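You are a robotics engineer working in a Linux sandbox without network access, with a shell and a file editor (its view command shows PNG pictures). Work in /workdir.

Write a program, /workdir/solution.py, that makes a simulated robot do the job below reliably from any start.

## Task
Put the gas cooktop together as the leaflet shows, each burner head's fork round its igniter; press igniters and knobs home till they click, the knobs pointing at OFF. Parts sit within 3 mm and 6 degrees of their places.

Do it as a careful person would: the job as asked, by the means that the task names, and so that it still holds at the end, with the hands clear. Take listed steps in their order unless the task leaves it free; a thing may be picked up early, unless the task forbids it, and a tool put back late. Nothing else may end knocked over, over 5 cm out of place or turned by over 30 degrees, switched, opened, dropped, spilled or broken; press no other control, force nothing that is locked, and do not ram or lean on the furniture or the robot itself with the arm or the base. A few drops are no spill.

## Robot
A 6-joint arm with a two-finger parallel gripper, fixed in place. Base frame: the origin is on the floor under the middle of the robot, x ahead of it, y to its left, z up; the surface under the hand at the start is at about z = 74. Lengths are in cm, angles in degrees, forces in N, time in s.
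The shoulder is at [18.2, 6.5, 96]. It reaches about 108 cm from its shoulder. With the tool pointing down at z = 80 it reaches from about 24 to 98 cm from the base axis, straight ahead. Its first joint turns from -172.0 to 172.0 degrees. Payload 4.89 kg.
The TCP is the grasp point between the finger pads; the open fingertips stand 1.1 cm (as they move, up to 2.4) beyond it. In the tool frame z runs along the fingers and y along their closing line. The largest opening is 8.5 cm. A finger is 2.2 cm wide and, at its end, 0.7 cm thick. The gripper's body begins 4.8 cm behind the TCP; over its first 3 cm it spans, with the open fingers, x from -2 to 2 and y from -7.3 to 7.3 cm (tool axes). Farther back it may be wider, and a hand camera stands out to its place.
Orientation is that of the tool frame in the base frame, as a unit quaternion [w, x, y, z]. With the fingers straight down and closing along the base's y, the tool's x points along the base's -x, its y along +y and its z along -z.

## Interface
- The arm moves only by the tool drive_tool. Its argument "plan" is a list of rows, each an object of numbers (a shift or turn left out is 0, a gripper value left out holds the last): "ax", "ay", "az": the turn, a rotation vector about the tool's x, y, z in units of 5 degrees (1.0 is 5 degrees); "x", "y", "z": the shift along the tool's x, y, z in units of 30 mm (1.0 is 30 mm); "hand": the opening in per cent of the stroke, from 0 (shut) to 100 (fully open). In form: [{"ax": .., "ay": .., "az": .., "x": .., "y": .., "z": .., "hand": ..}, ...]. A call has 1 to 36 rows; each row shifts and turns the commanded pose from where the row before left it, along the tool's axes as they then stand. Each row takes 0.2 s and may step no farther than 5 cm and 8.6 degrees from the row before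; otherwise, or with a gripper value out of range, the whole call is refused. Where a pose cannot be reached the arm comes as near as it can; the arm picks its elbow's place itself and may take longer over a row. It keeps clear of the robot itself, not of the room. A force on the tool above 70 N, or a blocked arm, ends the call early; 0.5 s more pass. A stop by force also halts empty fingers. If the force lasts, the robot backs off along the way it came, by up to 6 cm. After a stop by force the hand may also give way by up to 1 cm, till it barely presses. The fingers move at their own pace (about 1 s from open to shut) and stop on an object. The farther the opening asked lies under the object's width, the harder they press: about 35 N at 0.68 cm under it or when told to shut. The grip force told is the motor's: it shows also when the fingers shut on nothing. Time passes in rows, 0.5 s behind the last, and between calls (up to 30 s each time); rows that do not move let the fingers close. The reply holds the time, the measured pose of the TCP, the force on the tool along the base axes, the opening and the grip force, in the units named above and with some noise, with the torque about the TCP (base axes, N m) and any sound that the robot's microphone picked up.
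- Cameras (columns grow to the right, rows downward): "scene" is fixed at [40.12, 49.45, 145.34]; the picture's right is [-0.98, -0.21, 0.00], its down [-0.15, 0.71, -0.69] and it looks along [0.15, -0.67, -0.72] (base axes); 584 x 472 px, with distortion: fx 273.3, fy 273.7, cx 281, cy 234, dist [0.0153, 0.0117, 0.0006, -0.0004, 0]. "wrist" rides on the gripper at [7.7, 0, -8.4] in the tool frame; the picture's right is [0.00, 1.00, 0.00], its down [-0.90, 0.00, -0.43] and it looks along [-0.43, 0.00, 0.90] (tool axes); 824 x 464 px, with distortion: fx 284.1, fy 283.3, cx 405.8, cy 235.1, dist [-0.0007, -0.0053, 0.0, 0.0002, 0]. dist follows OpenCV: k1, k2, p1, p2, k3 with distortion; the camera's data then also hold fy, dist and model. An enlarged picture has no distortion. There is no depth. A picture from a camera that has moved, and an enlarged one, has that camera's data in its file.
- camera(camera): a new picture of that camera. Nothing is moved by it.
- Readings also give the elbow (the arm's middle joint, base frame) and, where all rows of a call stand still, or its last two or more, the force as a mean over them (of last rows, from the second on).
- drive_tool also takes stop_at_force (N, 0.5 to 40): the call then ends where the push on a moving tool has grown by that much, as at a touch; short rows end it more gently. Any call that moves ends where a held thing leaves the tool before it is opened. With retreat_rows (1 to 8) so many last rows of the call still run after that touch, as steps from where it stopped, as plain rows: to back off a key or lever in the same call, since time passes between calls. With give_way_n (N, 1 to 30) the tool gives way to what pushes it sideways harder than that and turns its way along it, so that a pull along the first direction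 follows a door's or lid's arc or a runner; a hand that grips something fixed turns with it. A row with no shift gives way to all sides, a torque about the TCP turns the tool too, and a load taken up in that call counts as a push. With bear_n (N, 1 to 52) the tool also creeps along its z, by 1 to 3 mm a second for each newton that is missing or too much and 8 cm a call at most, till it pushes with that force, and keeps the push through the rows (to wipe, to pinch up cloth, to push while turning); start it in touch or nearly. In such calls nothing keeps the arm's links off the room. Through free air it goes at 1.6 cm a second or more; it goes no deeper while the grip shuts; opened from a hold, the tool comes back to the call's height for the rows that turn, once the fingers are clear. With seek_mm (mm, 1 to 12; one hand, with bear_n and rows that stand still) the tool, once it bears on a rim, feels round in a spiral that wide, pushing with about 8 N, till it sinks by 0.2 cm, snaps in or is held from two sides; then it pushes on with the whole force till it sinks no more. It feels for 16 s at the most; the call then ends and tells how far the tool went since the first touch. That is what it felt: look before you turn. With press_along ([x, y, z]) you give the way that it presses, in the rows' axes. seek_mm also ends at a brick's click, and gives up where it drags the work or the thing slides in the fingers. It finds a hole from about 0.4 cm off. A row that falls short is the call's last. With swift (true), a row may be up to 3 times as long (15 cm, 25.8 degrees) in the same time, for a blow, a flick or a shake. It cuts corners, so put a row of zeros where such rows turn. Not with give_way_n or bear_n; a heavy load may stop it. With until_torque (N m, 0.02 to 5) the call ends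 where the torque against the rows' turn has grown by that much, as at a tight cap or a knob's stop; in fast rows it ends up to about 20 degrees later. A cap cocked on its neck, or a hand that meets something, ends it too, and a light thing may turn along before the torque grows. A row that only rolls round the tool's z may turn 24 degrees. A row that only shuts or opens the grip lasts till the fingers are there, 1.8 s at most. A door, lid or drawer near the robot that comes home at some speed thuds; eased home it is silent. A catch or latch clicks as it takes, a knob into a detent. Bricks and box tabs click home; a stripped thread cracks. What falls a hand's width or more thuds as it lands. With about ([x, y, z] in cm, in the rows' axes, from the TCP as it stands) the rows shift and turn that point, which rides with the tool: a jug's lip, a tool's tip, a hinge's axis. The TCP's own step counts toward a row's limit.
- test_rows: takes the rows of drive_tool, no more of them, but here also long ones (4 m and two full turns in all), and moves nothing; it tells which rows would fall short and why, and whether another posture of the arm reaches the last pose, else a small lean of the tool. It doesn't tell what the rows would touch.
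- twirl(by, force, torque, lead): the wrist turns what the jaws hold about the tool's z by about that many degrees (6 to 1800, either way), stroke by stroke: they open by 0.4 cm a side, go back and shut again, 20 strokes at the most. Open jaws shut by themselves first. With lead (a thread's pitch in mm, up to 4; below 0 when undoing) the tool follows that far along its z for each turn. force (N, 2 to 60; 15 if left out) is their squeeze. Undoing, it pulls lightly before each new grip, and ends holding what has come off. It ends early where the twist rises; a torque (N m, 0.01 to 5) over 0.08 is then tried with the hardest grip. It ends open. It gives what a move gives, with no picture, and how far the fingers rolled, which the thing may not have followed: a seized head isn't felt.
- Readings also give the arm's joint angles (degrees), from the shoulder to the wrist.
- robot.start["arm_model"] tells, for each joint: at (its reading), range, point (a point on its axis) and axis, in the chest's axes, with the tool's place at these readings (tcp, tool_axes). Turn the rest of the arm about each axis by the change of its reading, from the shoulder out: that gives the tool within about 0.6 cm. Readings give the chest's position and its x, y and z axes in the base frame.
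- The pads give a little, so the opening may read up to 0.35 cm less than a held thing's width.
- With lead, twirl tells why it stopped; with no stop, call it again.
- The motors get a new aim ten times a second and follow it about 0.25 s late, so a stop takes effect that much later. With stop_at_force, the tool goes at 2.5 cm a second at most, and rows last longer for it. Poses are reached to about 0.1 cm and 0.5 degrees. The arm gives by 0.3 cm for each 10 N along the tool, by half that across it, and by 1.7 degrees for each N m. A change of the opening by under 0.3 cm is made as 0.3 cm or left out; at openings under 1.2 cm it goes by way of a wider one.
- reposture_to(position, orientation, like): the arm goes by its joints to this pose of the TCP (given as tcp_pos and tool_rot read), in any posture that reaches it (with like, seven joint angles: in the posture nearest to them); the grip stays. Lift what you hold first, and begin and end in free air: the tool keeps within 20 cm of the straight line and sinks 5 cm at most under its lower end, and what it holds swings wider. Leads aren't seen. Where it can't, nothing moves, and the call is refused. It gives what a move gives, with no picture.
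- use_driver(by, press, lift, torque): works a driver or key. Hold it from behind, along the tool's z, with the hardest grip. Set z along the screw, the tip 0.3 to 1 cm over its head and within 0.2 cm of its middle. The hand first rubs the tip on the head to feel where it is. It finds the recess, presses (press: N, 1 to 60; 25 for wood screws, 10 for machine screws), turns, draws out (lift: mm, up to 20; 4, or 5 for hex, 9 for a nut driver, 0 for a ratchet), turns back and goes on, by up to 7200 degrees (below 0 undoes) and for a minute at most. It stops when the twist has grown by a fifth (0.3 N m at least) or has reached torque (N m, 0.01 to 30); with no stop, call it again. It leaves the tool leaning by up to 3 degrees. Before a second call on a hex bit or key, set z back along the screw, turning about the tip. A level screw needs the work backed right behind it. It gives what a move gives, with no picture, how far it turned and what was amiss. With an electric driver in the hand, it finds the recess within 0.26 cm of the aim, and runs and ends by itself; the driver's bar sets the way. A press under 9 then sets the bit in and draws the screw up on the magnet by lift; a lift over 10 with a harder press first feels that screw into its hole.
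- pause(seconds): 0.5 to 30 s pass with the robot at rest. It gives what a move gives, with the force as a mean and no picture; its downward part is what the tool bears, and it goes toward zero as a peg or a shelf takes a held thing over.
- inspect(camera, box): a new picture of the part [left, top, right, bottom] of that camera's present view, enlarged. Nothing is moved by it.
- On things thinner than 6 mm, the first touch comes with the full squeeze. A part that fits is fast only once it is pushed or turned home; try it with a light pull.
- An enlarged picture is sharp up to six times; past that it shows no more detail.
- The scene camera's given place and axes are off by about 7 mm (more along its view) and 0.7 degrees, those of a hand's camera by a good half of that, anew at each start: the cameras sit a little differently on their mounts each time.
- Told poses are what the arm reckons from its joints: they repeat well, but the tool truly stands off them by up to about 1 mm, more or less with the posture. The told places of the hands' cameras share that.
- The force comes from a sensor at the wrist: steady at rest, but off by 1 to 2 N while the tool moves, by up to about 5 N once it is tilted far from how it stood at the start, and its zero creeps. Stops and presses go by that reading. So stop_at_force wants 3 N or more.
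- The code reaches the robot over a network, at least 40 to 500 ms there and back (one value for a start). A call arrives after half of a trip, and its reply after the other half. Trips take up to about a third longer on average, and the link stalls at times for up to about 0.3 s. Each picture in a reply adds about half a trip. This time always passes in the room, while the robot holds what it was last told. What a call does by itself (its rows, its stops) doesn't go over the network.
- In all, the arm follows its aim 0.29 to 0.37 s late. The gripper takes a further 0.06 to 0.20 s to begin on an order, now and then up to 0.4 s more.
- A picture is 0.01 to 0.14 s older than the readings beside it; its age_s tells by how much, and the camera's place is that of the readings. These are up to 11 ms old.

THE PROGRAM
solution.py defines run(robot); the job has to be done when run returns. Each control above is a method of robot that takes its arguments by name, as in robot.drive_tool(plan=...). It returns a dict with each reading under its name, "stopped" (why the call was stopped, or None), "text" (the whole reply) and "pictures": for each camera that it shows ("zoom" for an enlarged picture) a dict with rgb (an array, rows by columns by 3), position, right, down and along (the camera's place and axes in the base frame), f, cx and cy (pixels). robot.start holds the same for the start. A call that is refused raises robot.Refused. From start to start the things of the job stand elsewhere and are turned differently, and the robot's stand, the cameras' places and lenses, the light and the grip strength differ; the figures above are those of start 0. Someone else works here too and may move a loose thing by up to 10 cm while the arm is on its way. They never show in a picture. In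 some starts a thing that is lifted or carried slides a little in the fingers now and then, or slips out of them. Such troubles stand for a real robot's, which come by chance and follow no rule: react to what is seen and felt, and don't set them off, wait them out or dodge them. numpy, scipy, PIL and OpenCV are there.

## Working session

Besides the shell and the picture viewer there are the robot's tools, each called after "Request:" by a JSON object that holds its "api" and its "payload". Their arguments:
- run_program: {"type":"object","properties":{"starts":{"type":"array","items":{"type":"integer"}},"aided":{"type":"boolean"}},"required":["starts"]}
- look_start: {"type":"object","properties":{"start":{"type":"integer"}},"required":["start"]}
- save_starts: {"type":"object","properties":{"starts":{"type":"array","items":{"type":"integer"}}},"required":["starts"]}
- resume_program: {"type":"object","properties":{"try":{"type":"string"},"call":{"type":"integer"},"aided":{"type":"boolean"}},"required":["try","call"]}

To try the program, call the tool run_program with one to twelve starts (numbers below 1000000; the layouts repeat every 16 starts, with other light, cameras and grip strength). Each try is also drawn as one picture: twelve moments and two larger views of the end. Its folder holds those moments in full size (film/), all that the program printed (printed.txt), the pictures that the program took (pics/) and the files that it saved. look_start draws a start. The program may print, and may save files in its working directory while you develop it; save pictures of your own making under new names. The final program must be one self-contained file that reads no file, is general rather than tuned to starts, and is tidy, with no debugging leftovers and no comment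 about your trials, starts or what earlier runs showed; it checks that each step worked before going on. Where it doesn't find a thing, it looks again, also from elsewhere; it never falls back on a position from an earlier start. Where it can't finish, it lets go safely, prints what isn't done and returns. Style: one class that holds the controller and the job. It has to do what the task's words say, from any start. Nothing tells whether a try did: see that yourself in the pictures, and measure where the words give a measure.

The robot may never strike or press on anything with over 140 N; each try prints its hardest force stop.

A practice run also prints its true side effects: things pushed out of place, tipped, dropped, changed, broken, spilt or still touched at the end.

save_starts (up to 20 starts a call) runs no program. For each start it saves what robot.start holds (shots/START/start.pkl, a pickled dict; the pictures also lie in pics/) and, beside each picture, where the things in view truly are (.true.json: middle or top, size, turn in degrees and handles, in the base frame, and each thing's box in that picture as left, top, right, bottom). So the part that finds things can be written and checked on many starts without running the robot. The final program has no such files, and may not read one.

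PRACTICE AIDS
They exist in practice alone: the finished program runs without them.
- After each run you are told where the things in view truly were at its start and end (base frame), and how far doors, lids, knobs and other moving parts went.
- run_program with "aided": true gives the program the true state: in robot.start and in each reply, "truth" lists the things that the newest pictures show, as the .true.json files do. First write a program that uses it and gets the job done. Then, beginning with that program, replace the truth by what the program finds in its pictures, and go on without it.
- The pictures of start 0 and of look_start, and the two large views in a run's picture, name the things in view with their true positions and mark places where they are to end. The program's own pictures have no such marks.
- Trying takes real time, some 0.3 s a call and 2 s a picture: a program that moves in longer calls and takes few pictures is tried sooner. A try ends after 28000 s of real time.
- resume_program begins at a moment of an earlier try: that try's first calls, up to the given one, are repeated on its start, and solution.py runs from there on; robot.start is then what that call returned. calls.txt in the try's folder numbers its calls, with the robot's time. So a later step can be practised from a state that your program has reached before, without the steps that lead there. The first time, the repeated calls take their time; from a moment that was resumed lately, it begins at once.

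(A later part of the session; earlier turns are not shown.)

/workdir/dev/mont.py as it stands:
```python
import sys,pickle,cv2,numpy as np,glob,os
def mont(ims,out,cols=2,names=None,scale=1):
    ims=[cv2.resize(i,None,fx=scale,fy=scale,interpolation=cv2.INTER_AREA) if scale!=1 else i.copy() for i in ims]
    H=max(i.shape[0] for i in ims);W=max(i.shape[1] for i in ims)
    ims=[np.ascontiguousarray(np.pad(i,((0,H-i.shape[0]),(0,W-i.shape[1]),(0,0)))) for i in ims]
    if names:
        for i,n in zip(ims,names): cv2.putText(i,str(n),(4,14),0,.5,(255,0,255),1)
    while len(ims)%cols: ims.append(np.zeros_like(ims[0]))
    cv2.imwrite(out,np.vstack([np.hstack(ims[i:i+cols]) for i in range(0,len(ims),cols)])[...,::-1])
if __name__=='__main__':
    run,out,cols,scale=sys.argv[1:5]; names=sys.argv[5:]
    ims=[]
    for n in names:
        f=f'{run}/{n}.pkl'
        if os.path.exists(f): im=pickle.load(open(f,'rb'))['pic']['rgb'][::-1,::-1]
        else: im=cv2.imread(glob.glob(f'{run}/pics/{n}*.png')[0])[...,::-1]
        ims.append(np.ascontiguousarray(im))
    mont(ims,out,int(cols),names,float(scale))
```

Request:
{"api": "run_program", "payload": {"starts": [0]}}

```text
start 0: the program ran to its end; ended at 60 s after 53 calls; force stops 0; side effects: none; picture: runs/007_start0/film.png
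truly, at the start (base frame, cm): two-burner cooktop body middle [65.8, -28.5, 77.6], turned -135.0 degrees; large drip ring middle [82.5, 16.3, 74.6], turned -15.0 degrees; large burner head middle [83.6, -6.7, 75.0], turned 146.0 degrees; large flame cap middle [68.0, 9.8, 74.7], turned -135.0 degrees; pan support middle [96.0, -0.4, 76.7], turned 44.0 degrees; chrome bezel middle [71.9, 0.1, 74.4], turned 148.0 degrees; small drip ring middle [21.6, -38.8, 74.6], turned 72.0 degrees; small burner head middle [58.1, -52.7, 75.0], turned 33.0 degrees; small flame cap middle [52.2, -47.5, 74.7], turned -17.0 degrees; pan support middle [36.6, -54.1, 76.7], turned 87.0 degrees; chrome bezel middle [39.4, -34.5, 74.4], turned 5.0 degrees; gas knob middle [65.6, -3.8, 75.5], turned 21.0 degrees; white igniter middle [56.9, -13.1, 74.6], turned -63.0 degrees; gas knob middle [46.9, -22.9, 75.5], turned -40.0 degrees; white igniter middle [53.7, -15.2, 74.6], turned 155.0 degrees; igniter holder middle [50.7, -9.5, 74.8], turned -135.0 degrees
truly, at the end (base frame, cm): two-burner cooktop body middle [65.8, -28.5, 77.6], turned -135.0 degrees; large drip ring middle [82.5, 16.3, 74.6], turned -15.0 degrees; large burner head middle [83.6, -6.7, 75.0], turned 146.0 degrees; large flame cap middle [68.0, 9.8, 74.7], turned -135.0 degrees; pan support middle [96.0, -0.4, 76.7], turned 44.0 degrees; chrome bezel middle [71.9, 0.1, 74.4], turned 148.0 degrees; small drip ring middle [21.6, -38.8, 74.6], turned 72.0 degrees; small burner head middle [58.1, -52.7, 75.0], turned 33.0 degrees; small flame cap middle [52.2, -47.5, 74.7], turned -17.0 degrees; pan support middle [36.6, -54.1, 76.7], turned 87.0 degrees; chrome bezel middle [39.4, -34.5, 74.4], turned 5.0 degrees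; gas knob middle [65.6, -3.8, 75.5], turned 21.0 degrees; white igniter middle [56.9, -13.1, 74.6], turned -63.0 degrees; gas knob middle [46.9, -22.9, 75.5], turned -40.0 degrees; white igniter middle [53.7, -15.2, 74.6], turned 155.0 degrees; igniter holder middle [50.7, -9.5, 74.8], turned -135.0 degrees
6 ] err [ 0.04 -0.01  0.05] [-0.19 -0.17  0.23] dt 0.9 1 None
z-.5 [ 62.24 -26.3   88.1 ] err [ 0.06 -0.02  0.05] [-0.19 -0.17  0.18] dt 0.9 1 None
z-.5 [ 62.24 -26.3   87.6 ] err [-0.04 -0.06  0.04] [-0.19 -0.17  0.18] dt 0.9 1 None
rz.3 [ 62.24 -26.3   87.6 ] err [-0.04 -0.05  0.03] [-0.19 -0.17  0.02] dt 0.9 1 None
rz.3 [ 62.24 -26.3   87.6 ] err [-0.04 -0.05  0.03] [-0.19 -0.17  0.32] dt 0.9 1 None
rz.3 [ 62.24 -26.3   87.6 ] err [-0.04 -0.05  0.04] [-0.19 -0.17  0.1 ] dt 0.9 1 None
rz.3 [ 62.24 -26.3   87.6 ] err [-0.04 -0.05  0.04] [-0.2  -0.17 -0.11] dt 0.9 1 None
up [ 62. -26.  95.] err [-0.01 -0.03  0.03] [-0.19 -0.17 -0.28] dt 1.1 2 None
dn [ 62. -26.  90.] err [ 0.03 -0.05  0.05] [-0.19 -0.17 -0.28] dt 1.5 4 None
up [ 62. -26.  95.] err [ 0.04 -0.04 -0.01] [-0.19 -0.17 -0.28] dt 1.1 2 None
dn [ 62. -26.  90.] err [-0.02 -0.08  0.03] [-0.19 -0.17 -0.28] dt 1.5 4 None
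up [ 62. -26.  95.] err [-0.03 -0.03  0.  ] [-0.19 -0.17 -0.28] dt 1.1 2 None
dn [ 62. -26.  90.] err [-0.02 -0.04  0.02] [-0.19 -0.17 -0.28] dt 1.4 4 None
away [ 67. -21.  95.] err [ 0.   -0.13  0.07] [-0.2  -0.16  0.1 ] dt 1.7 5 None
back [ 62. -26.  90.] err [-0.01 -0.04  0.02] [-0.11  0.04 -0.18] dt 2.1 7 None
away [ 67. -21.  95.] err [-0.02 -0.07  0.07] [-0.08 -0.12 -0.16] dt 2.0 5 None
back [ 62. -26.  90.] err [ 0.   -0.03  0.05] [ 0.04  0.11 -0.03] dt 2.0 7 None
away [ 67. -21.  95.] err [-0.01 -0.01  0.04] [-0.22 -0.    0.12] dt 1.7 5 None
back [ 62. -26.  90.] err [ 0.   -0.05  0.03] [-0.11  0.04  0.08] dt 2.1 7 None
z-.5 saf [ 62.  -26.   89.5] err [ 0.03 -0.05  0.04] [-0.11  0.04  0.08] dt 0.9 1 None
z-.5 saf [ 62. -26.  89.] err [ 0.04 -0.05  0.03] [-0.11  0.04  0.08] dt 0.9 1 None
z-.5 saf [ 62.  -26.   88.5] err [ 0.04 -0.04  0.03] [-0.21  0.09  0.08] dt 0.9 1 None
x.03 gw [ 62.03 -26.    88.5 ] err [ 0.01 -0.04  0.05] [-0.11  0.04  0.08] dt 0.9 1 None
x.03 gw [ 62.06 -26.    88.5 ] err [-0.02 -0.04  0.05] [-0.11  0.04  0.08] dt 0.9 1 None
x.03 gw [ 62.09 -26.    88.5 ] err [ 0.05 -0.02  0.04] [-0.21  0.09  0.08] dt 0.9 1 None
x.03 gw [ 62.12 -26.    88.5 ] err [ 0.03 -0.02  0.05] [-0.11  0.04  0.08] dt 0.9 1 None
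x.03 saf [ 62.15 -26.    88.5 ] err [-0.   -0.02  0.05] [-0.11  0.04  0.08] dt 0.9 1 None
x.03 saf [ 62.18 -26.    88.5 ] err [-0.03 -0.02  0.04] [-0.11  0.04  0.08] dt 0.9 1 None
x.03 saf [ 62.21 -26.    88.5 ] err [ 0.04 -0.1   0.03] [-0.11  0.04  0.08] dt 0.8 1 None
x.03 saf [ 62.24 -26.    88.5 ] err [ 0.01 -0.1   0.05] [-0.11  0.04  0.08] dt 0.9 1 None
```

```bash
cd /workdir && cat $(ls -d runs/* | tail -1)/printed.txt | cut -c1-130
```

```text
big [ 62. -26.  90.] err [ 0.05 -0.08  0.01] [-0.19 -0.17  0.18] dt 2.9 7 None
  pause [ 0.05 -0.08  0.01] [-0.19 -0.17  0.18]
  pause [ 0.05 -0.08  0.01] [-0.19 -0.17  0.18]
  pause [ 0.05 -0.08  0.01] [-0.19 -0.17  0.18]
x+.03 [ 62.03 -26.    90.  ] err [ 0.02 -0.08  0.01] [-0.19 -0.17  0.18] dt 1.7 1 None
x+.03 [ 62.06 -26.    90.  ] err [-0.01 -0.08  0.01] [-0.19 -0.17  0.18] dt 0.9 1 None
x+.03 [ 62.09 -26.    90.  ] err [ 0.04 -0.06  0.  ] [-0.19 -0.17  0.18] dt 0.9 1 None
x+.03 [ 62.12 -26.    90.  ] err [-0.   -0.07  0.  ] [-0.19 -0.17  0.18] dt 1.0 1 None
x+.03 [ 62.15 -26.    90.  ] err [-0.03 -0.07  0.  ] [-0.19 -0.17  0.18] dt 0.9 1 None
x+.03 [ 62.18 -26.    90.  ] err [ 0.03 -0.01  0.01] [-0.19 -0.17  0.18] dt 0.8 1 None
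x+.03 [ 62.21 -26.    90.  ] err [-0.   -0.01  0.01] [-0.19 -0.17  0.18] dt 1.0 1 None
x+.03 [ 62.24 -26.    90.  ] err [-0.03 -0.01  0.01] [-0.19 -0.17  0.18] dt 0.8 1 None
y-.05 [ 62.24 -26.05  90.  ] err [-0.03  0.04  0.01] [-0.19 -0.17  0.18] dt 0.9 1 None
y-.05 [ 62.24 -26.1   90.  ] err [-0.01 -0.01  0.  ] [-0.19 -0.17  0.18] dt 0.9 1 None
y-.05 [ 62.24 -26.15  90.  ] err [ 0.01 -0.07  0.  ] [-0.19 -0.17  0.18] dt 1.0 1 None
y-.05 [ 62.24 -26.2   90.  ] err [ 0.01 -0.01  0.  ] [-0.19 -0.17  0.18] dt 0.9 1 None
y-.05 [ 62.24 -26.25  90.  ] err [ 0.03 -0.06 -0.02] [-0.19 -0.17  0.18] dt 0.9 1 None
y-.05 [ 62.24 -26.3   90.  ] err [ 0.02  0.   -0.02] [-0.19 -0.17  0.18] dt 0.9 1 None
z-.1 [ 62.24 -26.3   89.9 ] err [ 0.04 -0.01 -0.02] [-0.19 -0.17  0.18] dt 0.9 1 None
z-.1 [ 62.24 -26.3   89.8 ] err [ 0.04 -0.01 -0.  ] [-0.19 -0.17  0.18] dt 0.9 1 None
z-.1 [ 62.24 -26.3   89.7 ] err [ 0.04 -0.01 -0.01] [-0.19 -0.17  0.18] dt 0.9 1 None
z-.1 [ 62.24 -26.3   89.6 ] err [ 0.04 -0.01  0.05] [-0.19 -0.17  0.18] dt 0.9 1 None
z-.5 [ 62.24 -26.3   89.1 ] err [ 0.05 -0.02  0.07] [-0.19 -0.17  0.18] dt 0.9 1 None
z-.5 [ 62.24 -26.3   88.6 ] err [ 0.04 -0.01  0.05] [-0.19 -0.17  0.23] dt 0.9 1 None
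z-.5 [ 62.24 -26.3   88.1 ] err [ 0.06 -0.02  0.05] [-0.19 -0.17  0.18] dt 0.9 1 None
z-.5 [ 62.24 -26.3   87.6 ] err [-0.04 -0.06  0.04] [-0.19 -0.17  0.18] dt 0.9 1 None
rz.3 [ 62.24 -26.3   87.6 ] err [-0.04 -0.05  0.03] [-0.19 -0.17  0.02] dt 0.9 1 None
rz.3 [ 62.24 -26.3   87.6 ] err [-0.04 -0.05  0.03] [-0.19 -0.17  0.32] dt 0.9 1 None
rz.3 [ 62.24 -26.3   87.6 ] err [-0.04 -0.05  0.04] [-0.19 -0.17  0.1 ] dt 0.9 1 None
rz.3 [ 62.24 -26.3   87.6 ] err [-0.04 -0.05  0.04] [-0.2  -0.17 -0.11] dt 0.9 1 None
up [ 62. -26.  95.] err [-0.01 -0.03  0.03] [-0.19 -0.17 -0.28] dt 1.1 2 None
dn [ 62. -26.  90.] err [ 0.03 -0.05  0.05] [-0.19 -0.17 -0.28] dt 1.5 4 None
up [ 62. -26.  95.] err [ 0.04 -0.04 -0.01] [-0.19 -0.17 -0.28] dt 1.1 2 None
dn [ 62. -26.  90.] err [-0.02 -0.08  0.03] [-0.19 -0.17 -0.28] dt 1.5 4 None
up [ 62. -26.  95.] err [-0.03 -0.03  0.  ] [-0.19 -0.17 -0.28] dt 1.1 2 None
dn [ 62. -26.  90.] err [-0.02 -0.04  0.02] [-0.19 -0.17 -0.28] dt 1.4 4 None
away [ 67. -21.  95.] err [ 0.   -0.13  0.07] [-0.2  -0.16  0.1 ] dt 1.7 5 None
back [ 62. -26.  90.] err [-0.01 -0.04  0.02] [-0.11  0.04 -0.18] dt 2.1 7 None
away [ 67. -21.  95.] err [-0.02 -0.07  0.07] [-0.08 -0.12 -0.16] dt 2.0 5 None
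back [ 62. -26.  90.] err [ 0.   -0.03  0.05] [ 0.04  0.11 -0.03] dt 2.0 7 None
away [ 67. -21.  95.] err [-0.01 -0.01  0.04] [-0.22 -0.    0.12] dt 1.7 5 None
back [ 62. -26.  90.] err [ 0.   -0.05  0.03] [-0.11  0.04  0.08] dt 2.1 7 None
z-.5 saf [ 62.  -26.   89.5] err [ 0.03 -0.05  0.04] [-0.11  0.04  0.08] dt 0.9 1 None
z-.5 saf [ 62. -26.  89.] err [ 0.04 -0.05  0.03] [-0.11  0.04  0.08] dt 0.9 1 None
z-.5 saf [ 62.  -26.   88.5] err [ 0.04 -0.04  0.03] [-0.21  0.09  0.08] dt 0.9 1 None
x.03 gw [ 62.03 -26.    88.5 ] err [ 0.01 -0.04  0.05] [-0.11  0.04  0.08] dt 0.9 1 None
x.03 gw [ 62.06 -26.    88.5 ] err [-0.02 -0.04  0.05] [-0.11  0.04  0.08] dt 0.9 1 None
x.03 gw [ 62.09 -26.    88.5 ] err [ 0.05 -0.02  0.04] [-0.21  0.09  0.08] dt 0.9 1 None
x.03 gw [ 62.12 -26.    88.5 ] err [ 0.03 -0.02  0.05] [-0.11  0.04  0.08] dt 0.9 1 None
x.03 saf [ 62.15 -26.    88.5 ] err [-0.   -0.02  0.05] [-0.11  0.04  0.08] dt 0.9 1 None
x.03 saf [ 62.18 -26.    88.5 ] err [-0.03 -0.02  0.04] [-0.11  0.04  0.08] dt 0.9 1 None
x.03 saf [ 62.21 -26.    88.5 ] err [ 0.04 -0.1   0.03] [-0.11  0.04  0.08] dt 0.8 1 None
x.03 saf [ 62.24 -26.    88.5 ] err [ 0.01 -0.1   0.05] [-0.11  0.04  0.08] dt 0.9 1 None
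```

```bash
cd /workdir
cat > dev/tri.py <<'E'
import pickle,numpy as np
def ray(p,u,v):
    h,w=p['rgb'].shape[:2];u=w-1-u;v=h-1-v
    d=p['along']+p['right']*(u-p['cx'])/p['f']+p['down']*(v-p['cy'])/p['f'];return p['position'],d/np.linalg.norm(d)
def tri(rs):
    A=sum(np.eye(3)-np.outer(d,d) for o,d in rs);b=sum((np.eye(3)-np.outer(d,d))@o for o,d in rs);return np.linalg.solve(A,b)
L=lambda n:pickle.load(open(f'runs/005_start0/{n}.pkl','rb'))['pic']
a,b=L('top1'),L('obl1');an=np.radians(-135);R=np.array([[np.cos(an),np.sin(an),0],[-np.sin(an),np.cos(an),0],[0,0,1]])
for n,p,q in [('cup',(172,52),(960,101)),('cup',(393,52),(1213,101)),('cup',(428,52),(1253,101)),('cup',(651,51),(1507,101)),('cup',(391,290),(1203,261)),('cup',(430,290),(1261,261)),('jet',(272,162),(1057,155)),('jet',(549,162),(1409,155)),('sock',(317,116),(1121,114)),('sock',(590,121),(1447,118)),('sp',(249,397),(963,315)),('sp',(572,397),(1500,315)),('corner',(150,33),(940,97)),('corner',(674,31),(1530,96))]:
    print(n,np.round(R@(tri([ray(a,*p),ray(b,q[0]-824,q[1])])-[65.8,-28.5,74]),2))
E
python3 dev/tri.py; python3 dev/mont.py runs/006_start0 v/m1.png 2 .8 c2_0 c2_1 c2_3 c4_0
```

```text
cup [-15.08  10.57   5.39]
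cup [-1.06 10.58  5.39]
cup [ 1.16 10.59  5.39]
cup [15.31 10.68  5.35]
cup [-1.05 -3.51  5.5 ]
cup [ 1.13 -3.5   5.5 ]
jet [-8.09  3.57  5.97]
jet [8.19 3.59 5.97]
sock [-5.44  6.16  6.79]
sock [10.54  5.9   6.71]
sp [-8.11 -8.38  7.25]
sp [ 8.19 -8.34  7.24]
corner [-16.82  12.01   4.96]
corner [17.19 12.19  4.94]
```

View /workdir/v/m1.png

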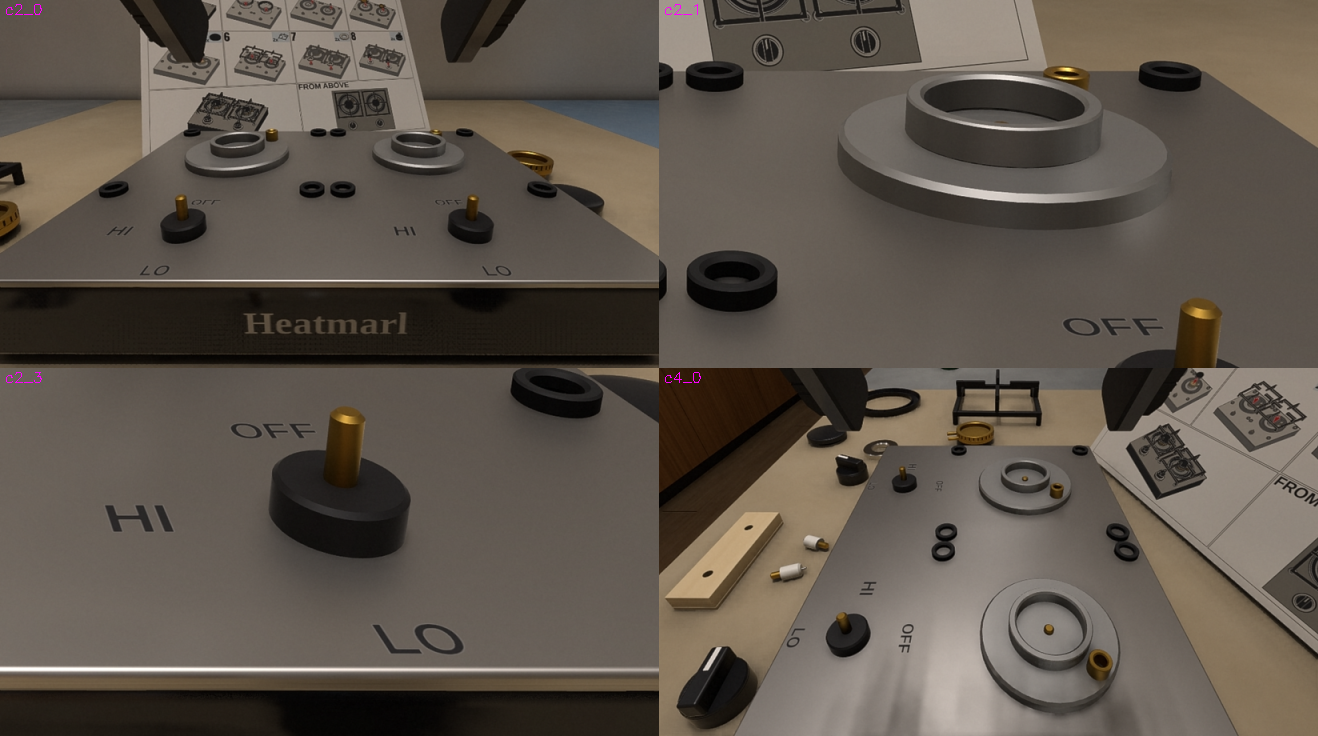

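```bash
cd /workdir && cat > dev/eng.py <<'E'
import numpy as np, cv2
from scipy.spatial.transform import Rotation

def pose(xyz=(0,0,0), turn=(0,0,0)):
    T=np.eye(4); T[:3,:3]=Rotation.from_rotvec(turn,degrees=True).as_matrix(); T[:3,3]=xyz; return T
def apply(T,p): return np.asarray(p,float)@T[:3,:3].T+T[:3,3]
inv=np.linalg.inv
def lathe(profile,at=(0,0)): return ('lathe',np.array([*at,0.]),np.array(profile,float))
def block(lo,hi): return ('block',np.array(lo,float),np.array(hi,float))
def mark(lo,hi): return ('mark',np.array(lo,float),np.array(hi,float))

def cast(shape,eye,rays):
    best=np.full(len(rays),np.inf)
    with np.errstate(all='ignore'):
        for kind,a,b in shape:
            if kind=='block':
                t0,t1=(a-eye)/rays,(b-eye)/rays
                near,far=np.minimum(t0,t1).max(1),np.maximum(t0,t1).min(1)
                best=np.where((near<=far)&(near>0),np.minimum(best,near),best)
            elif kind=='lathe':
                o=eye-a
                dd,od,oo=(rays[:,:2]**2).sum(1),rays[:,:2]@o[:2],o[:2]@o[:2]
                idx=np.flatnonzero(oo-od**2/dd<=b[:,0].max()**2)
                dd,od,dz,hit=dd[idx],od[idx],rays[idx,2],best[idx]
                for (r0,z0),(r1,z1) in zip(b[:-1],b[1:]):
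                    if abs(z1-z0)<1e-6:
                        t=(z0-o[2])/dz; rr=oo+2*t*od+t*t*dd
                        hit=np.where((t>0)&(rr>=min(r0,r1)**2)&(rr<=max(r0,r1)**2),np.minimum(hit,t),hit)
                        continue
                    k=(r1-r0)/(z1-z0); r=r0+k*(o[2]-z0)
                    A,B,C=dd-(k*dz)**2,od-r*k*dz,oo-r*r
                    root=np.sqrt(B*B-A*C)
                    for t in((-B-root)/A,(-B+root)/A):
                        z=o[2]+t*dz
                        hit=np.where((t>0)&(z>=min(z0,z1))&(z<=max(z0,z1)),np.minimum(hit,t),hit)
                best[idx]=hit
    return best

def wire(shape,eye,gap,ref=None):
    P,D=[],[]
    def line(p,q,n):
        s=(np.arange(n)+.5)/n; s=.08+.84*s
        P.append(p+s[:,None]*(q-p)); D.append(np.tile((q-p)/max(np.linalg.norm(q-p),1e-9),(n,1)))
    for (kind,a,b),(_,a_,b_) in zip(shape,ref or shape):
        if kind=='lathe':
            for (r,z),(r_,_) in zip(b,b_):
                if r_>0:
                    w=np.linspace(0,2*np.pi,max(12,int(6.28*r_/gap)),endpoint=False)+.1
                    c,s=np.cos(w),np.sin(w)
                    P.append(a+np.column_stack([r*c,r*s,np.full(len(w),z)])); D.append(np.column_stack([-s,c,0*w]))
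            o=eye-a; az=np.arctan2(o[1],o[0])
            for (r0,z0),(r1,z1),(q0,y0),(q1,y1) in zip(b[:-1],b[1:],b_[:-1],b_[1:]):
                if abs(q0-q1)<1e-6 and y1>y0+.15 and q0>0:
                    h=np.arccos(min(1,r0/np.hypot(*o[:2])))
                    for w in(az-h,az+h):
                        e=np.array([np.cos(w),np.sin(w),0])
                        line(a+r0*e+[0,0,z0],a+r1*e+[0,0,z1],max(2,int((y1-y0)/gap)))
        else:
            for i in range(3):
                j,k=(i+1)%3,(i+2)%3
                if b_[i]-a_[i]<.25: continue
                for u in({0,1} if b_[j]>a_[j] else{0}):
                    for v in({0,1} if b_[k]>a_[k] else{0}):
                        p=a.copy();p[j]=(a,b)[u][j];p[k]=(a,b)[v][k];q=p.copy();q[i]=b[i]
                        line(p,q,max(2,int((b_[i]-a_[i])/gap)))
    return np.vstack(P),np.vstack(D)

def unit(v): return v/np.maximum(np.linalg.norm(v,axis=-1,keepdims=True),1e-12)
def visible(shape,eye,P,D):
    v=P-eye; t=np.linalg.norm(v,axis=1); n=unit(np.cross(v,D))
    a,b=cast(shape,eye,unit(v+.012*n)),cast(shape,eye,unit(v-.012*n))
    seen=(np.maximum(a,b)>t-.06)&(np.minimum(a,b)<t+.6)&(np.linalg.norm(np.cross(unit(v),D),axis=1)>.25)
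    return seen,np.isinf(a).astype(int)-np.isinf(b)

def campose(pic):
    T=np.eye(4); R=np.column_stack([pic['right'],pic['down'],pic['along']]); u,_,vt=np.linalg.svd(R); T[:3,:3]=u@vt; T[:3,3]=pic['position']; return T
def pix(pic,Q):
    x,y=Q[...,0]/Q[...,2],Q[...,1]/Q[...,2]
    if 'dist' in pic:
        k1,k2,p1,p2,k3=pic['dist'];r=np.minimum(x*x+y*y,4);g=1+r*(k1+r*(k2+r*k3))
        x,y=x*g+2*p1*x*y+p2*(r+2*x*x),y*g+p1*(r+2*y*y)+2*p2*x*y
    return np.stack([pic['cx']+pic['f']*x,pic['cy']+pic.get('fy',pic['f'])*y],-1)
def tone(pic):
    if 'tone' not in pic: pic['tone']=cv2.GaussianBlur(np.log(pic['rgb'].astype(np.float32)+25),(0,0),.7)
    return pic['tone']
def profiles(pic,uv,nrm,reach):
    k=np.arange(-reach-2,reach+3); im=tone(pic); acc=0
    for s in(-1.5,0,1.5):
        g=(uv+s*nrm[:,::-1]*[1,-1])[:,None]+k[None,:,None]*nrm[:,None]
        acc=acc+cv2.remap(im,g.astype(np.float32),None,cv2.INTER_LINEAR,borderMode=cv2.BORDER_REPLICATE)/3
    d=(acc[:,2:]-acc[:,:-2])/2
    m=d.mean(2); g=np.sqrt(m*m+2*((d-m[...,None])**2).sum(2))
    l,c,r=g[:,:-2],g[:,1:-1],g[:,2:]
    peak=(c>=l)&(c>r)
    off=k[2:-2]+np.where(peak,.5*(l-r)/np.minimum(l-2*c+r,-1e-9),0)
    return off,np.where(peak,c*c/(c*c+.03**2),0)
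E
cat > dev/dims.py <<'E'
import sys,pickle,glob;sys.path.insert(0,'/workdir/dev')
from eng import *
from mont import mont
def L(run,n): return pickle.load(open(f'/workdir/runs/{run}/{n}.pkl','rb'))['pic']
def solve(pics,make,x,free,place,sched,gap=.25,prior={},verbose=True):
    "make(x)->shape ; place(x,i)-> cam_from_shape"
    x=dict(x); ref=make(x)
    for reach,sig in sched:
        Js=[];O=[];W=[];shape=make(x);alt={}
        for k in free:
            y=dict(x);y[k]+=1e-3;alt[k]=(y,make(y))
        for i,pic in enumerate(pics):
            T=place(x,i);eye=inv(T)[:3,3];P,D=wire(shape,eye,gap,ref);ok,_=visible(shape,eye,P,D)
            Q=apply(T,P);uv=pix(pic,Q);h,w=pic['rgb'].shape[:2]
            ok&=(Q[:,2]>1)&(uv[:,0]>4)&(uv[:,1]>4)&(uv[:,0]<w-5)&(uv[:,1]<h-5)
            if not ok.any(): continue
            uv=uv[ok];t=unit(pix(pic,apply(T,P[ok]+.01*D[ok]))-uv);n=t[:,::-1]*[1,-1]
            J=np.zeros((len(uv),len(free)))
            for j,k in enumerate(free):
                y,sh=alt[k]
                if '#' in k and int(k.split('#')[1])!=i: continue
                P2=P if k[0]=='_' else wire(sh,eye,gap,ref)[0]
                J[:,j]=((pix(pic,apply(place(y,i),P2[ok]))-uv)*n).sum(1)/1e-3
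            o,s=profiles(pic,uv,n,reach);Js.append(J);O.append(o);W.append(s)
        J=np.vstack(Js);O=np.vstack(O);W=np.vstack(W);d=np.zeros(len(free))
        lam=np.array([1/prior.get(k.split('#')[0],(0,1))[1]**2 for k in free])
        r0=np.array([prior[k.split('#')[0]][0]-x[k] if k.split('#')[0] in prior else 0 for k in free])
        for it in range(12):
            e=O-(J@d)[:,None];w=W*np.exp(-.5*(e/sig)**2);s=w.sum(1);m=(w*O).sum(1)/(s+1e-9);ww=s/(s+.3)
            d=np.linalg.solve((J.T*ww)@J+np.diag(lam)*sig**2*4,(J.T*ww)@m+lam*r0*sig**2*4)
        for k,v in zip(free,d):x[k]+=v
        if verbose:print(reach,sig,'n',len(J),'support %.2f rms %.2f'%(ww.mean(),np.sqrt((ww*(m-J@d)**2).sum()/ww.sum())))
    return x
def draw(pic,shape,T,gap=.12):
    im=pic['rgb'].copy();im=(255*(im/255.)**.7).astype(np.uint8);eye=inv(T)[:3,3];P,D=wire(shape,eye,gap);ok,side=visible(shape,eye,P,D)
    Q=apply(T,P);ok&=Q[:,2]>1
    for u,s in zip(pix(pic,Q[ok]),side[ok]):
        if abs(u).max()<2000: cv2.circle(im,tuple(int(v) for v in np.round(u)),0,(255,0,0) if s else(0,255,0),-1)
    return np.ascontiguousarray(im[::-1,::-1])
def v6(x,p): return pose([x.get(p+k,0) for k in 'xyz'],[x.get(p+k,0) for k in 'abc'])
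def tube(r0,r1,z0,z1,ci,co,at=(0,0)): return lathe([(r1,z0),(r1,z1-co),(r1-co,z1),(r0+ci,z1),(r0,z1-ci),(r0,z0)],at)
def rod(r,z0,z1,c,at=(0,0)): return lathe([(r,z0),(r,z1-c),(r-c,z1),(0,z1)],at)
def hob(x):
    g=type('G',(),x);S=[block((-g.w,g.y0,-g.pl),(g.w,g.y1,0))]
    for sx,k in((-1,'L'),(1,'S')):
        c=np.array([sx*g.bx,g.by])
        for u in(-1,1):
            for v in(-1,1):S.append(tube(g.cu0,g.cu1,0,g.cuh,g.cuci,g.cuco,c+g.fp*np.array([u,v])))
        S+=[rod(x['dr'+k],0,g.dh,g.dc,c),tube(x['c0'+k],x['c1'+k],g.dh,g.ch,g.cci,g.cco,c),rod(g.jr,g.dh,g.jh,g.jc,c),
            tube(g.s0,g.s1,g.dh,g.sh,g.sci,g.sco,c+[x['sx'+k],x['sy'+k]]),rod(g.br,0,g.bh,g.bc,(sx*g.kx,g.ky)),rod(g.pr,g.bh,g.ph,g.pc,(sx*g.kx,g.ky))]
    return S
E
cat > dev/d1.py <<'E'
from dims import *
np.set_printoptions(precision=3,suppress=True)
names=[f'c{k}_0' for k in range(11)]
pics=[L('006_start0',n) for n in names]
x=dict(w=17.05,y0=-12.4,y1=12.1,pl=.25,bx=8.15,by=3.55,fp=7.07,cu0=.52,cu1=.9,cuh=.45,cuci=.1,cuco=.04,drL=4.2,drS=3.75,dh=.65,dc=.1,c0L=2.0,c1L=2.35,c0S=1.9,c1S=2.25,ch=1.5,cci=.08,cco=.04,jr=.27,jh=1.0,jc=.08,s0=.33,s1=.55,sh=1.75,sci=.05,sco=.03,sxL=2.62,syL=2.62,sxS=2.33,syS=2.33,br=1.2,bh=.85,bc=.06,kx=8.15,ky=-8.36,pr=.3,ph=2.3,pc=.1)
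dims=list(x)
x.update(_x=65.8,_y=-28.5,_z=79.,_c=-135,_mx=0,_my=0,_mz=0,_ma=0,_mb=0,_mc=0,_u=0,_v=0)
def place(x,i): return inv(campose(pics[i])@v6(x,'_m')@pose(turn=(x['_u'],x['_v'],0)))@v6(x,'_')@pose([x.get(f'_d{k}#{i}',0) for k in 'xyz'],[x.get(f'_d{k}#{i}',0) for k in 'abc'])
P=['_x','_y','_z','_c']+['_m'+k for k in 'xyzabc']
x=solve(pics,hob,x,P,place,[(20,8),(16,6),(12,4),(8,3),(6,2)],gap=.4)
print({k:round(float(x[k]),3) for k in P})
x=solve(pics,hob,x,P+['w','y0','y1','bx','fp','drL','drS','kx','ky','cu0','cu1','cuh','br','bh','sxL','syL','sxS','syS','c0L','c1L','c0S','c1S'],place,[(8,3),(6,2),(6,1.5),(4,1)],gap=.3)
print({k:round(float(x[k]),3) for k in x})
pickle.dump(x,open('/workdir/dev/hob0.pkl','wb'))
mont([draw(pics[i],hob(x),place(x,i)) for i in(0,1,4,5)],'/workdir/v/m1.png',2)
E
cd dev && time python3 d1.py
```

```text
20 8 n 18714 support 0.88 rms 2.61
16 6 n 18720 support 0.86 rms 2.30
12 4 n 18720 support 0.82 rms 1.84
8 3 n 18716 support 0.78 rms 1.48
6 2 n 18724 support 0.71 rms 1.03
{'_x': 65.795, '_y': -28.525, '_z': 78.973, '_c': -134.642, '_mx': -0.302, '_my': 0.06, '_mz': -0.052, '_ma': 0.084, '_mb': 0.608, '_mc': -0.112}
8 3 n 23236 support 0.82 rms 0.68
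6 2 n 23401 support 0.78 rms 0.60
6 1.5 n 24002 support 0.75 rms 0.62
4 1 n 24184 support 0.68 rms 0.62
{'w': 16.898, 'y0': -12.352, 'y1': 12.039, 'pl': 0.25, 'bx': 8.206, 'by': 3.55, 'fp': 7.105, 'cu0': 0.529, 'cu1': 0.905, 'cuh': -0.001, 'cuci': 0.1, 'cuco': 0.04, 'drL': 4.584, 'drS': 4.081, 'dh': 0.65, 'dc': 0.1, 'c0L': 2.011, 'c1L': 2.355, 'c0S': 2.014, 'c1S': 2.363, 'ch': 1.5, 'cci': 0.08, 'cco': 0.04, 'jr': 0.27, 'jh': 1.0, 'jc': 0.08, 's0': 0.33, 's1': 0.55, 'sh': 1.75, 'sci': 0.05, 'sco': 0.03, 'sxL': 2.65, 'syL': 2.645, 'sxS': 2.287, 'syS': 2.286, 'br': 1.185, 'bh': 0.755, 'bc': 0.06, 'kx': 8.194, 'ky': -8.445, 'pr': 0.3, 'ph': 2.3, 'pc': 0.1, '_x': 65.812, '_y': -28.544, '_z': 79.095, '_c': -134.566, '_mx': -0.299, '_my': 0.024, '_mz': -0.129, '_ma': -0.014, '_mb': 0.623, '_mc': -0.172, '_u': 0.0, '_v': 0.0}
real	0m6.361s
user	0m6.902s
sys	0m0.212s
```

View /workdir/v/m1.png

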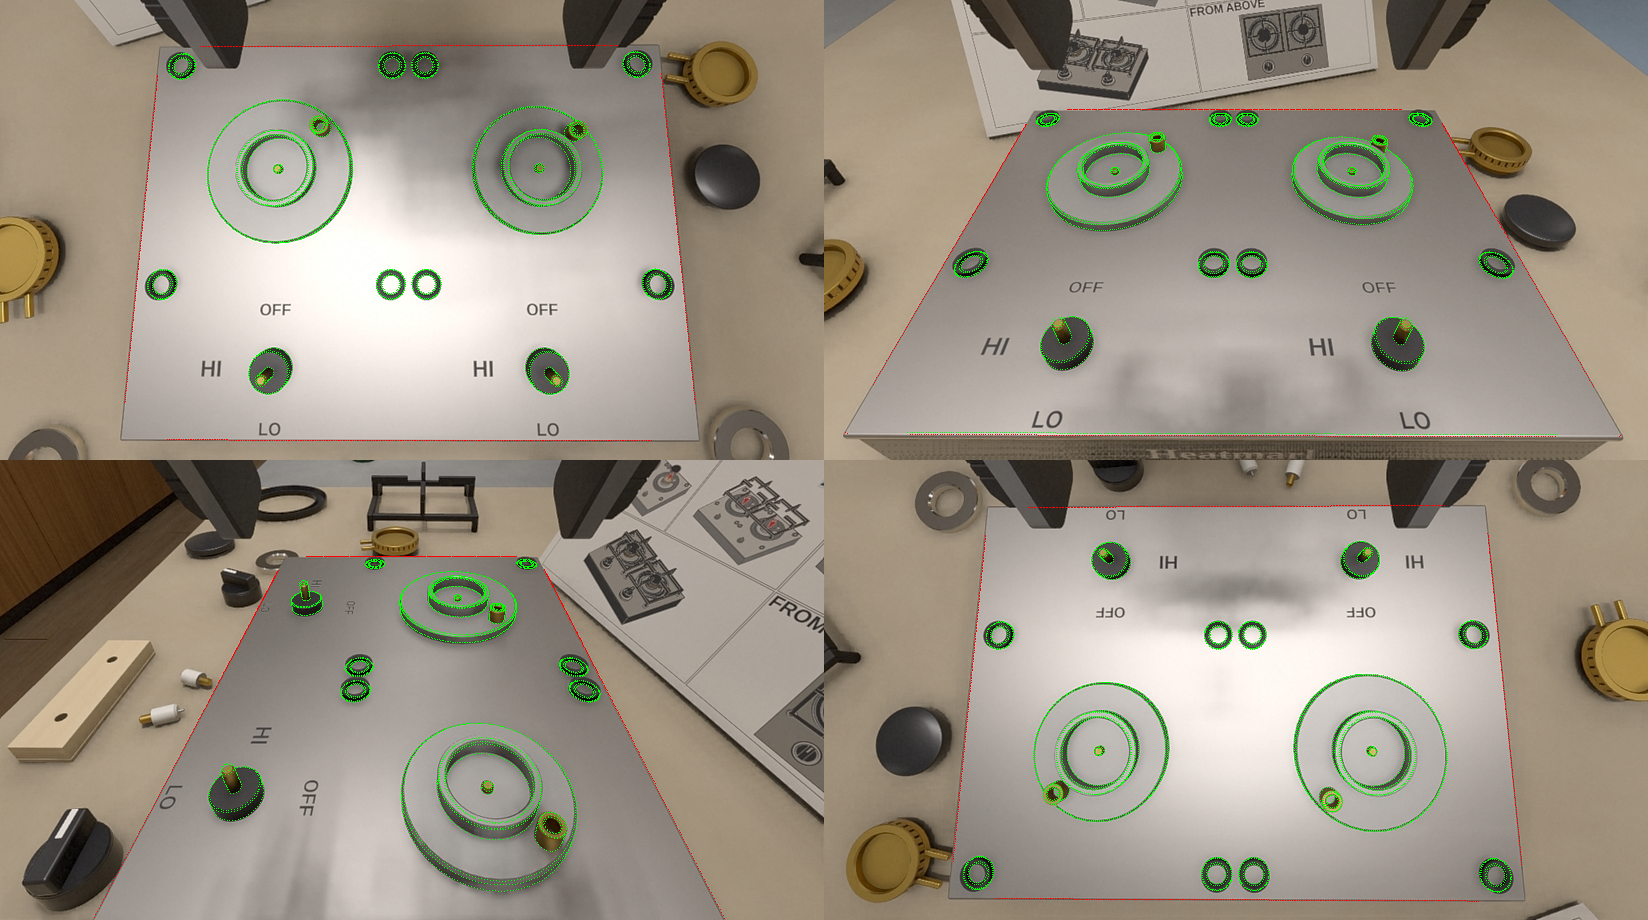

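```bash
cd /workdir/dev && python3 - <<'E'
s=open('dims.py').read()
s=s.replace("int(k.split('#')[1])!=i","int(k.split('#')[1])!=pic.get('g',i)")
open('dims.py','w').write(s)
E
cat > d2.py <<'E'
from dims import *
import os
np.set_printoptions(precision=3,suppress=True)
pics=[];names=[]
for k in range(11):
    for j in range(5):
        if os.path.exists(f'../runs/006_start0/c{k}_{j}.pkl'): p=L('006_start0',f'c{k}_{j}');p['g']=k;pics.append(p);names.append(f'c{k}_{j}')
x=pickle.load(open('hob0.pkl','rb'))
x.update(cuh=.42,_z=79.0,bh=.85,w=17.,y0=-12.45,y1=12.05,by=3.55,ky=-8.45,drL=4.58,drS=4.08,bx=8.2,kx=8.2,fp=7.1)
def place(x,i):
    g=pics[i]['g'];return inv(campose(pics[i])@v6(x,'_m'))@v6(x,'_')@pose([x.get(f'_d{k}#{g}',0) for k in 'xyz'],[x.get(f'_d{k}#{g}',0) for k in 'abc'])
P=['_x','_y','_z','_c']+['_m'+k for k in 'xyzabc']
D=[f'_d{k}#{g}' for g in range(11) for k in 'xyzabc']
for k in D:x[k]=0
pr={'_d'+k:(0,.01 if k in 'xyz' else .02) for k in 'xyzabc'}
x=solve(pics,hob,x,P+D,place,[(12,4),(8,3),(6,2)],gap=.3,prior=pr)
dims=[k for k in x if k[0]!='_' and k not in('bx','by')]
pr.update({k:(x[k],.03) for k in dims})
x=solve(pics,hob,x,P+D+dims,place,[(8,3),(6,2),(6,1.5),(4,1),(4,1)],gap=.2,prior=pr)
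print({k:round(float(x[k]),3) for k in x if '#' not in k})
for g in range(11):print(g,np.array([x[f'_d{k}#{g}'] for k in 'xyzabc']))
pickle.dump(x,open('/workdir/dev/hob1.pkl','wb'))
mont([draw(pics[i],hob(x),place(x,i)) for i in[names.index(n) for n in('c1_1','c2_2','c2_3','c4_2')]],'/workdir/v/m1.png',2)
E
time python3 d2.py
```

```text
12 4 n 39080 support 0.82 rms 1.35
8 3 n 38955 support 0.79 rms 1.16
6 2 n 38946 support 0.73 rms 0.97
8 3 n 56311 support 0.80 rms 0.85
6 2 n 56809 support 0.77 rms 0.62
6 1.5 n 56734 support 0.74 rms 0.55
4 1 n 56694 support 0.70 rms 0.49
4 1 n 56542 support 0.70 rms 0.49
{'w': 16.97, 'y0': -12.391, 'y1': 12.068, 'pl': 0.083, 'bx': 8.2, 'by': 3.55, 'fp': 7.102, 'cu0': 0.551, 'cu1': 0.886, 'cuh': 0.416, 'cuci': 0.009, 'cuco': -0.01, 'drL': 4.593, 'drS': 4.096, 'dh': 0.794, 'dc': 0.152, 'c0L': 1.972, 'c1L': 2.39, 'c0S': 1.973, 'c1S': 2.392, 'ch': 1.779, 'cci': 0.091, 'cco': 0.042, 'jr': 0.294, 'jh': 1.075, 'jc': 0.09, 's0': 0.344, 's1': 0.591, 'sh': 1.768, 'sci': 0.054, 'sco': 0.002, 'sxL': 2.647, 'syL': 2.653, 'sxS': 2.301, 'syS': 2.301, 'br': 1.195, 'bh': 0.841, 'bc': 0.093, 'kx': 8.198, 'ky': -8.452, 'pr': 0.294, 'ph': 2.24, 'pc': 0.095, '_x': 65.814, '_y': -28.538, '_z': 79.003, '_c': -134.63, '_mx': -0.28, '_my': 0.031, '_mz': -0.145, '_ma': 0.02, '_mb': 0.553, '_mc': -0.124, '_u': 0.0, '_v': 0.0}
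0 [ 0.009 -0.001 -0.001  0.004 -0.011  0.011]
1 [ 0.    -0.003  0.01   0.019 -0.034 -0.002]
2 [-0.016 -0.01   0.005  0.027 -0.031 -0.014]
3 [ 0.012  0.014 -0.01   0.017 -0.018 -0.007]
4 [-0.016 -0.015 -0.037 -0.033 -0.064  0.017]
5 [ 0.007 -0.002 -0.006  0.013 -0.029 -0.016]
6 [ 0.006 -0.01   0.016  0.008 -0.028 -0.013]
7 [ 0.004  0.013 -0.04  -0.002 -0.041 -0.004]
8 [ 0.016  0.005  0.016  0.006 -0.013  0.002]
9 [-0.008  0.008  0.001 -0.005 -0.013  0.001]
10 [-0.014  0.001  0.045  0.027 -0.079  0.023]
real	0m40.668s
user	0m44.137s
sys	0m0.999s
```

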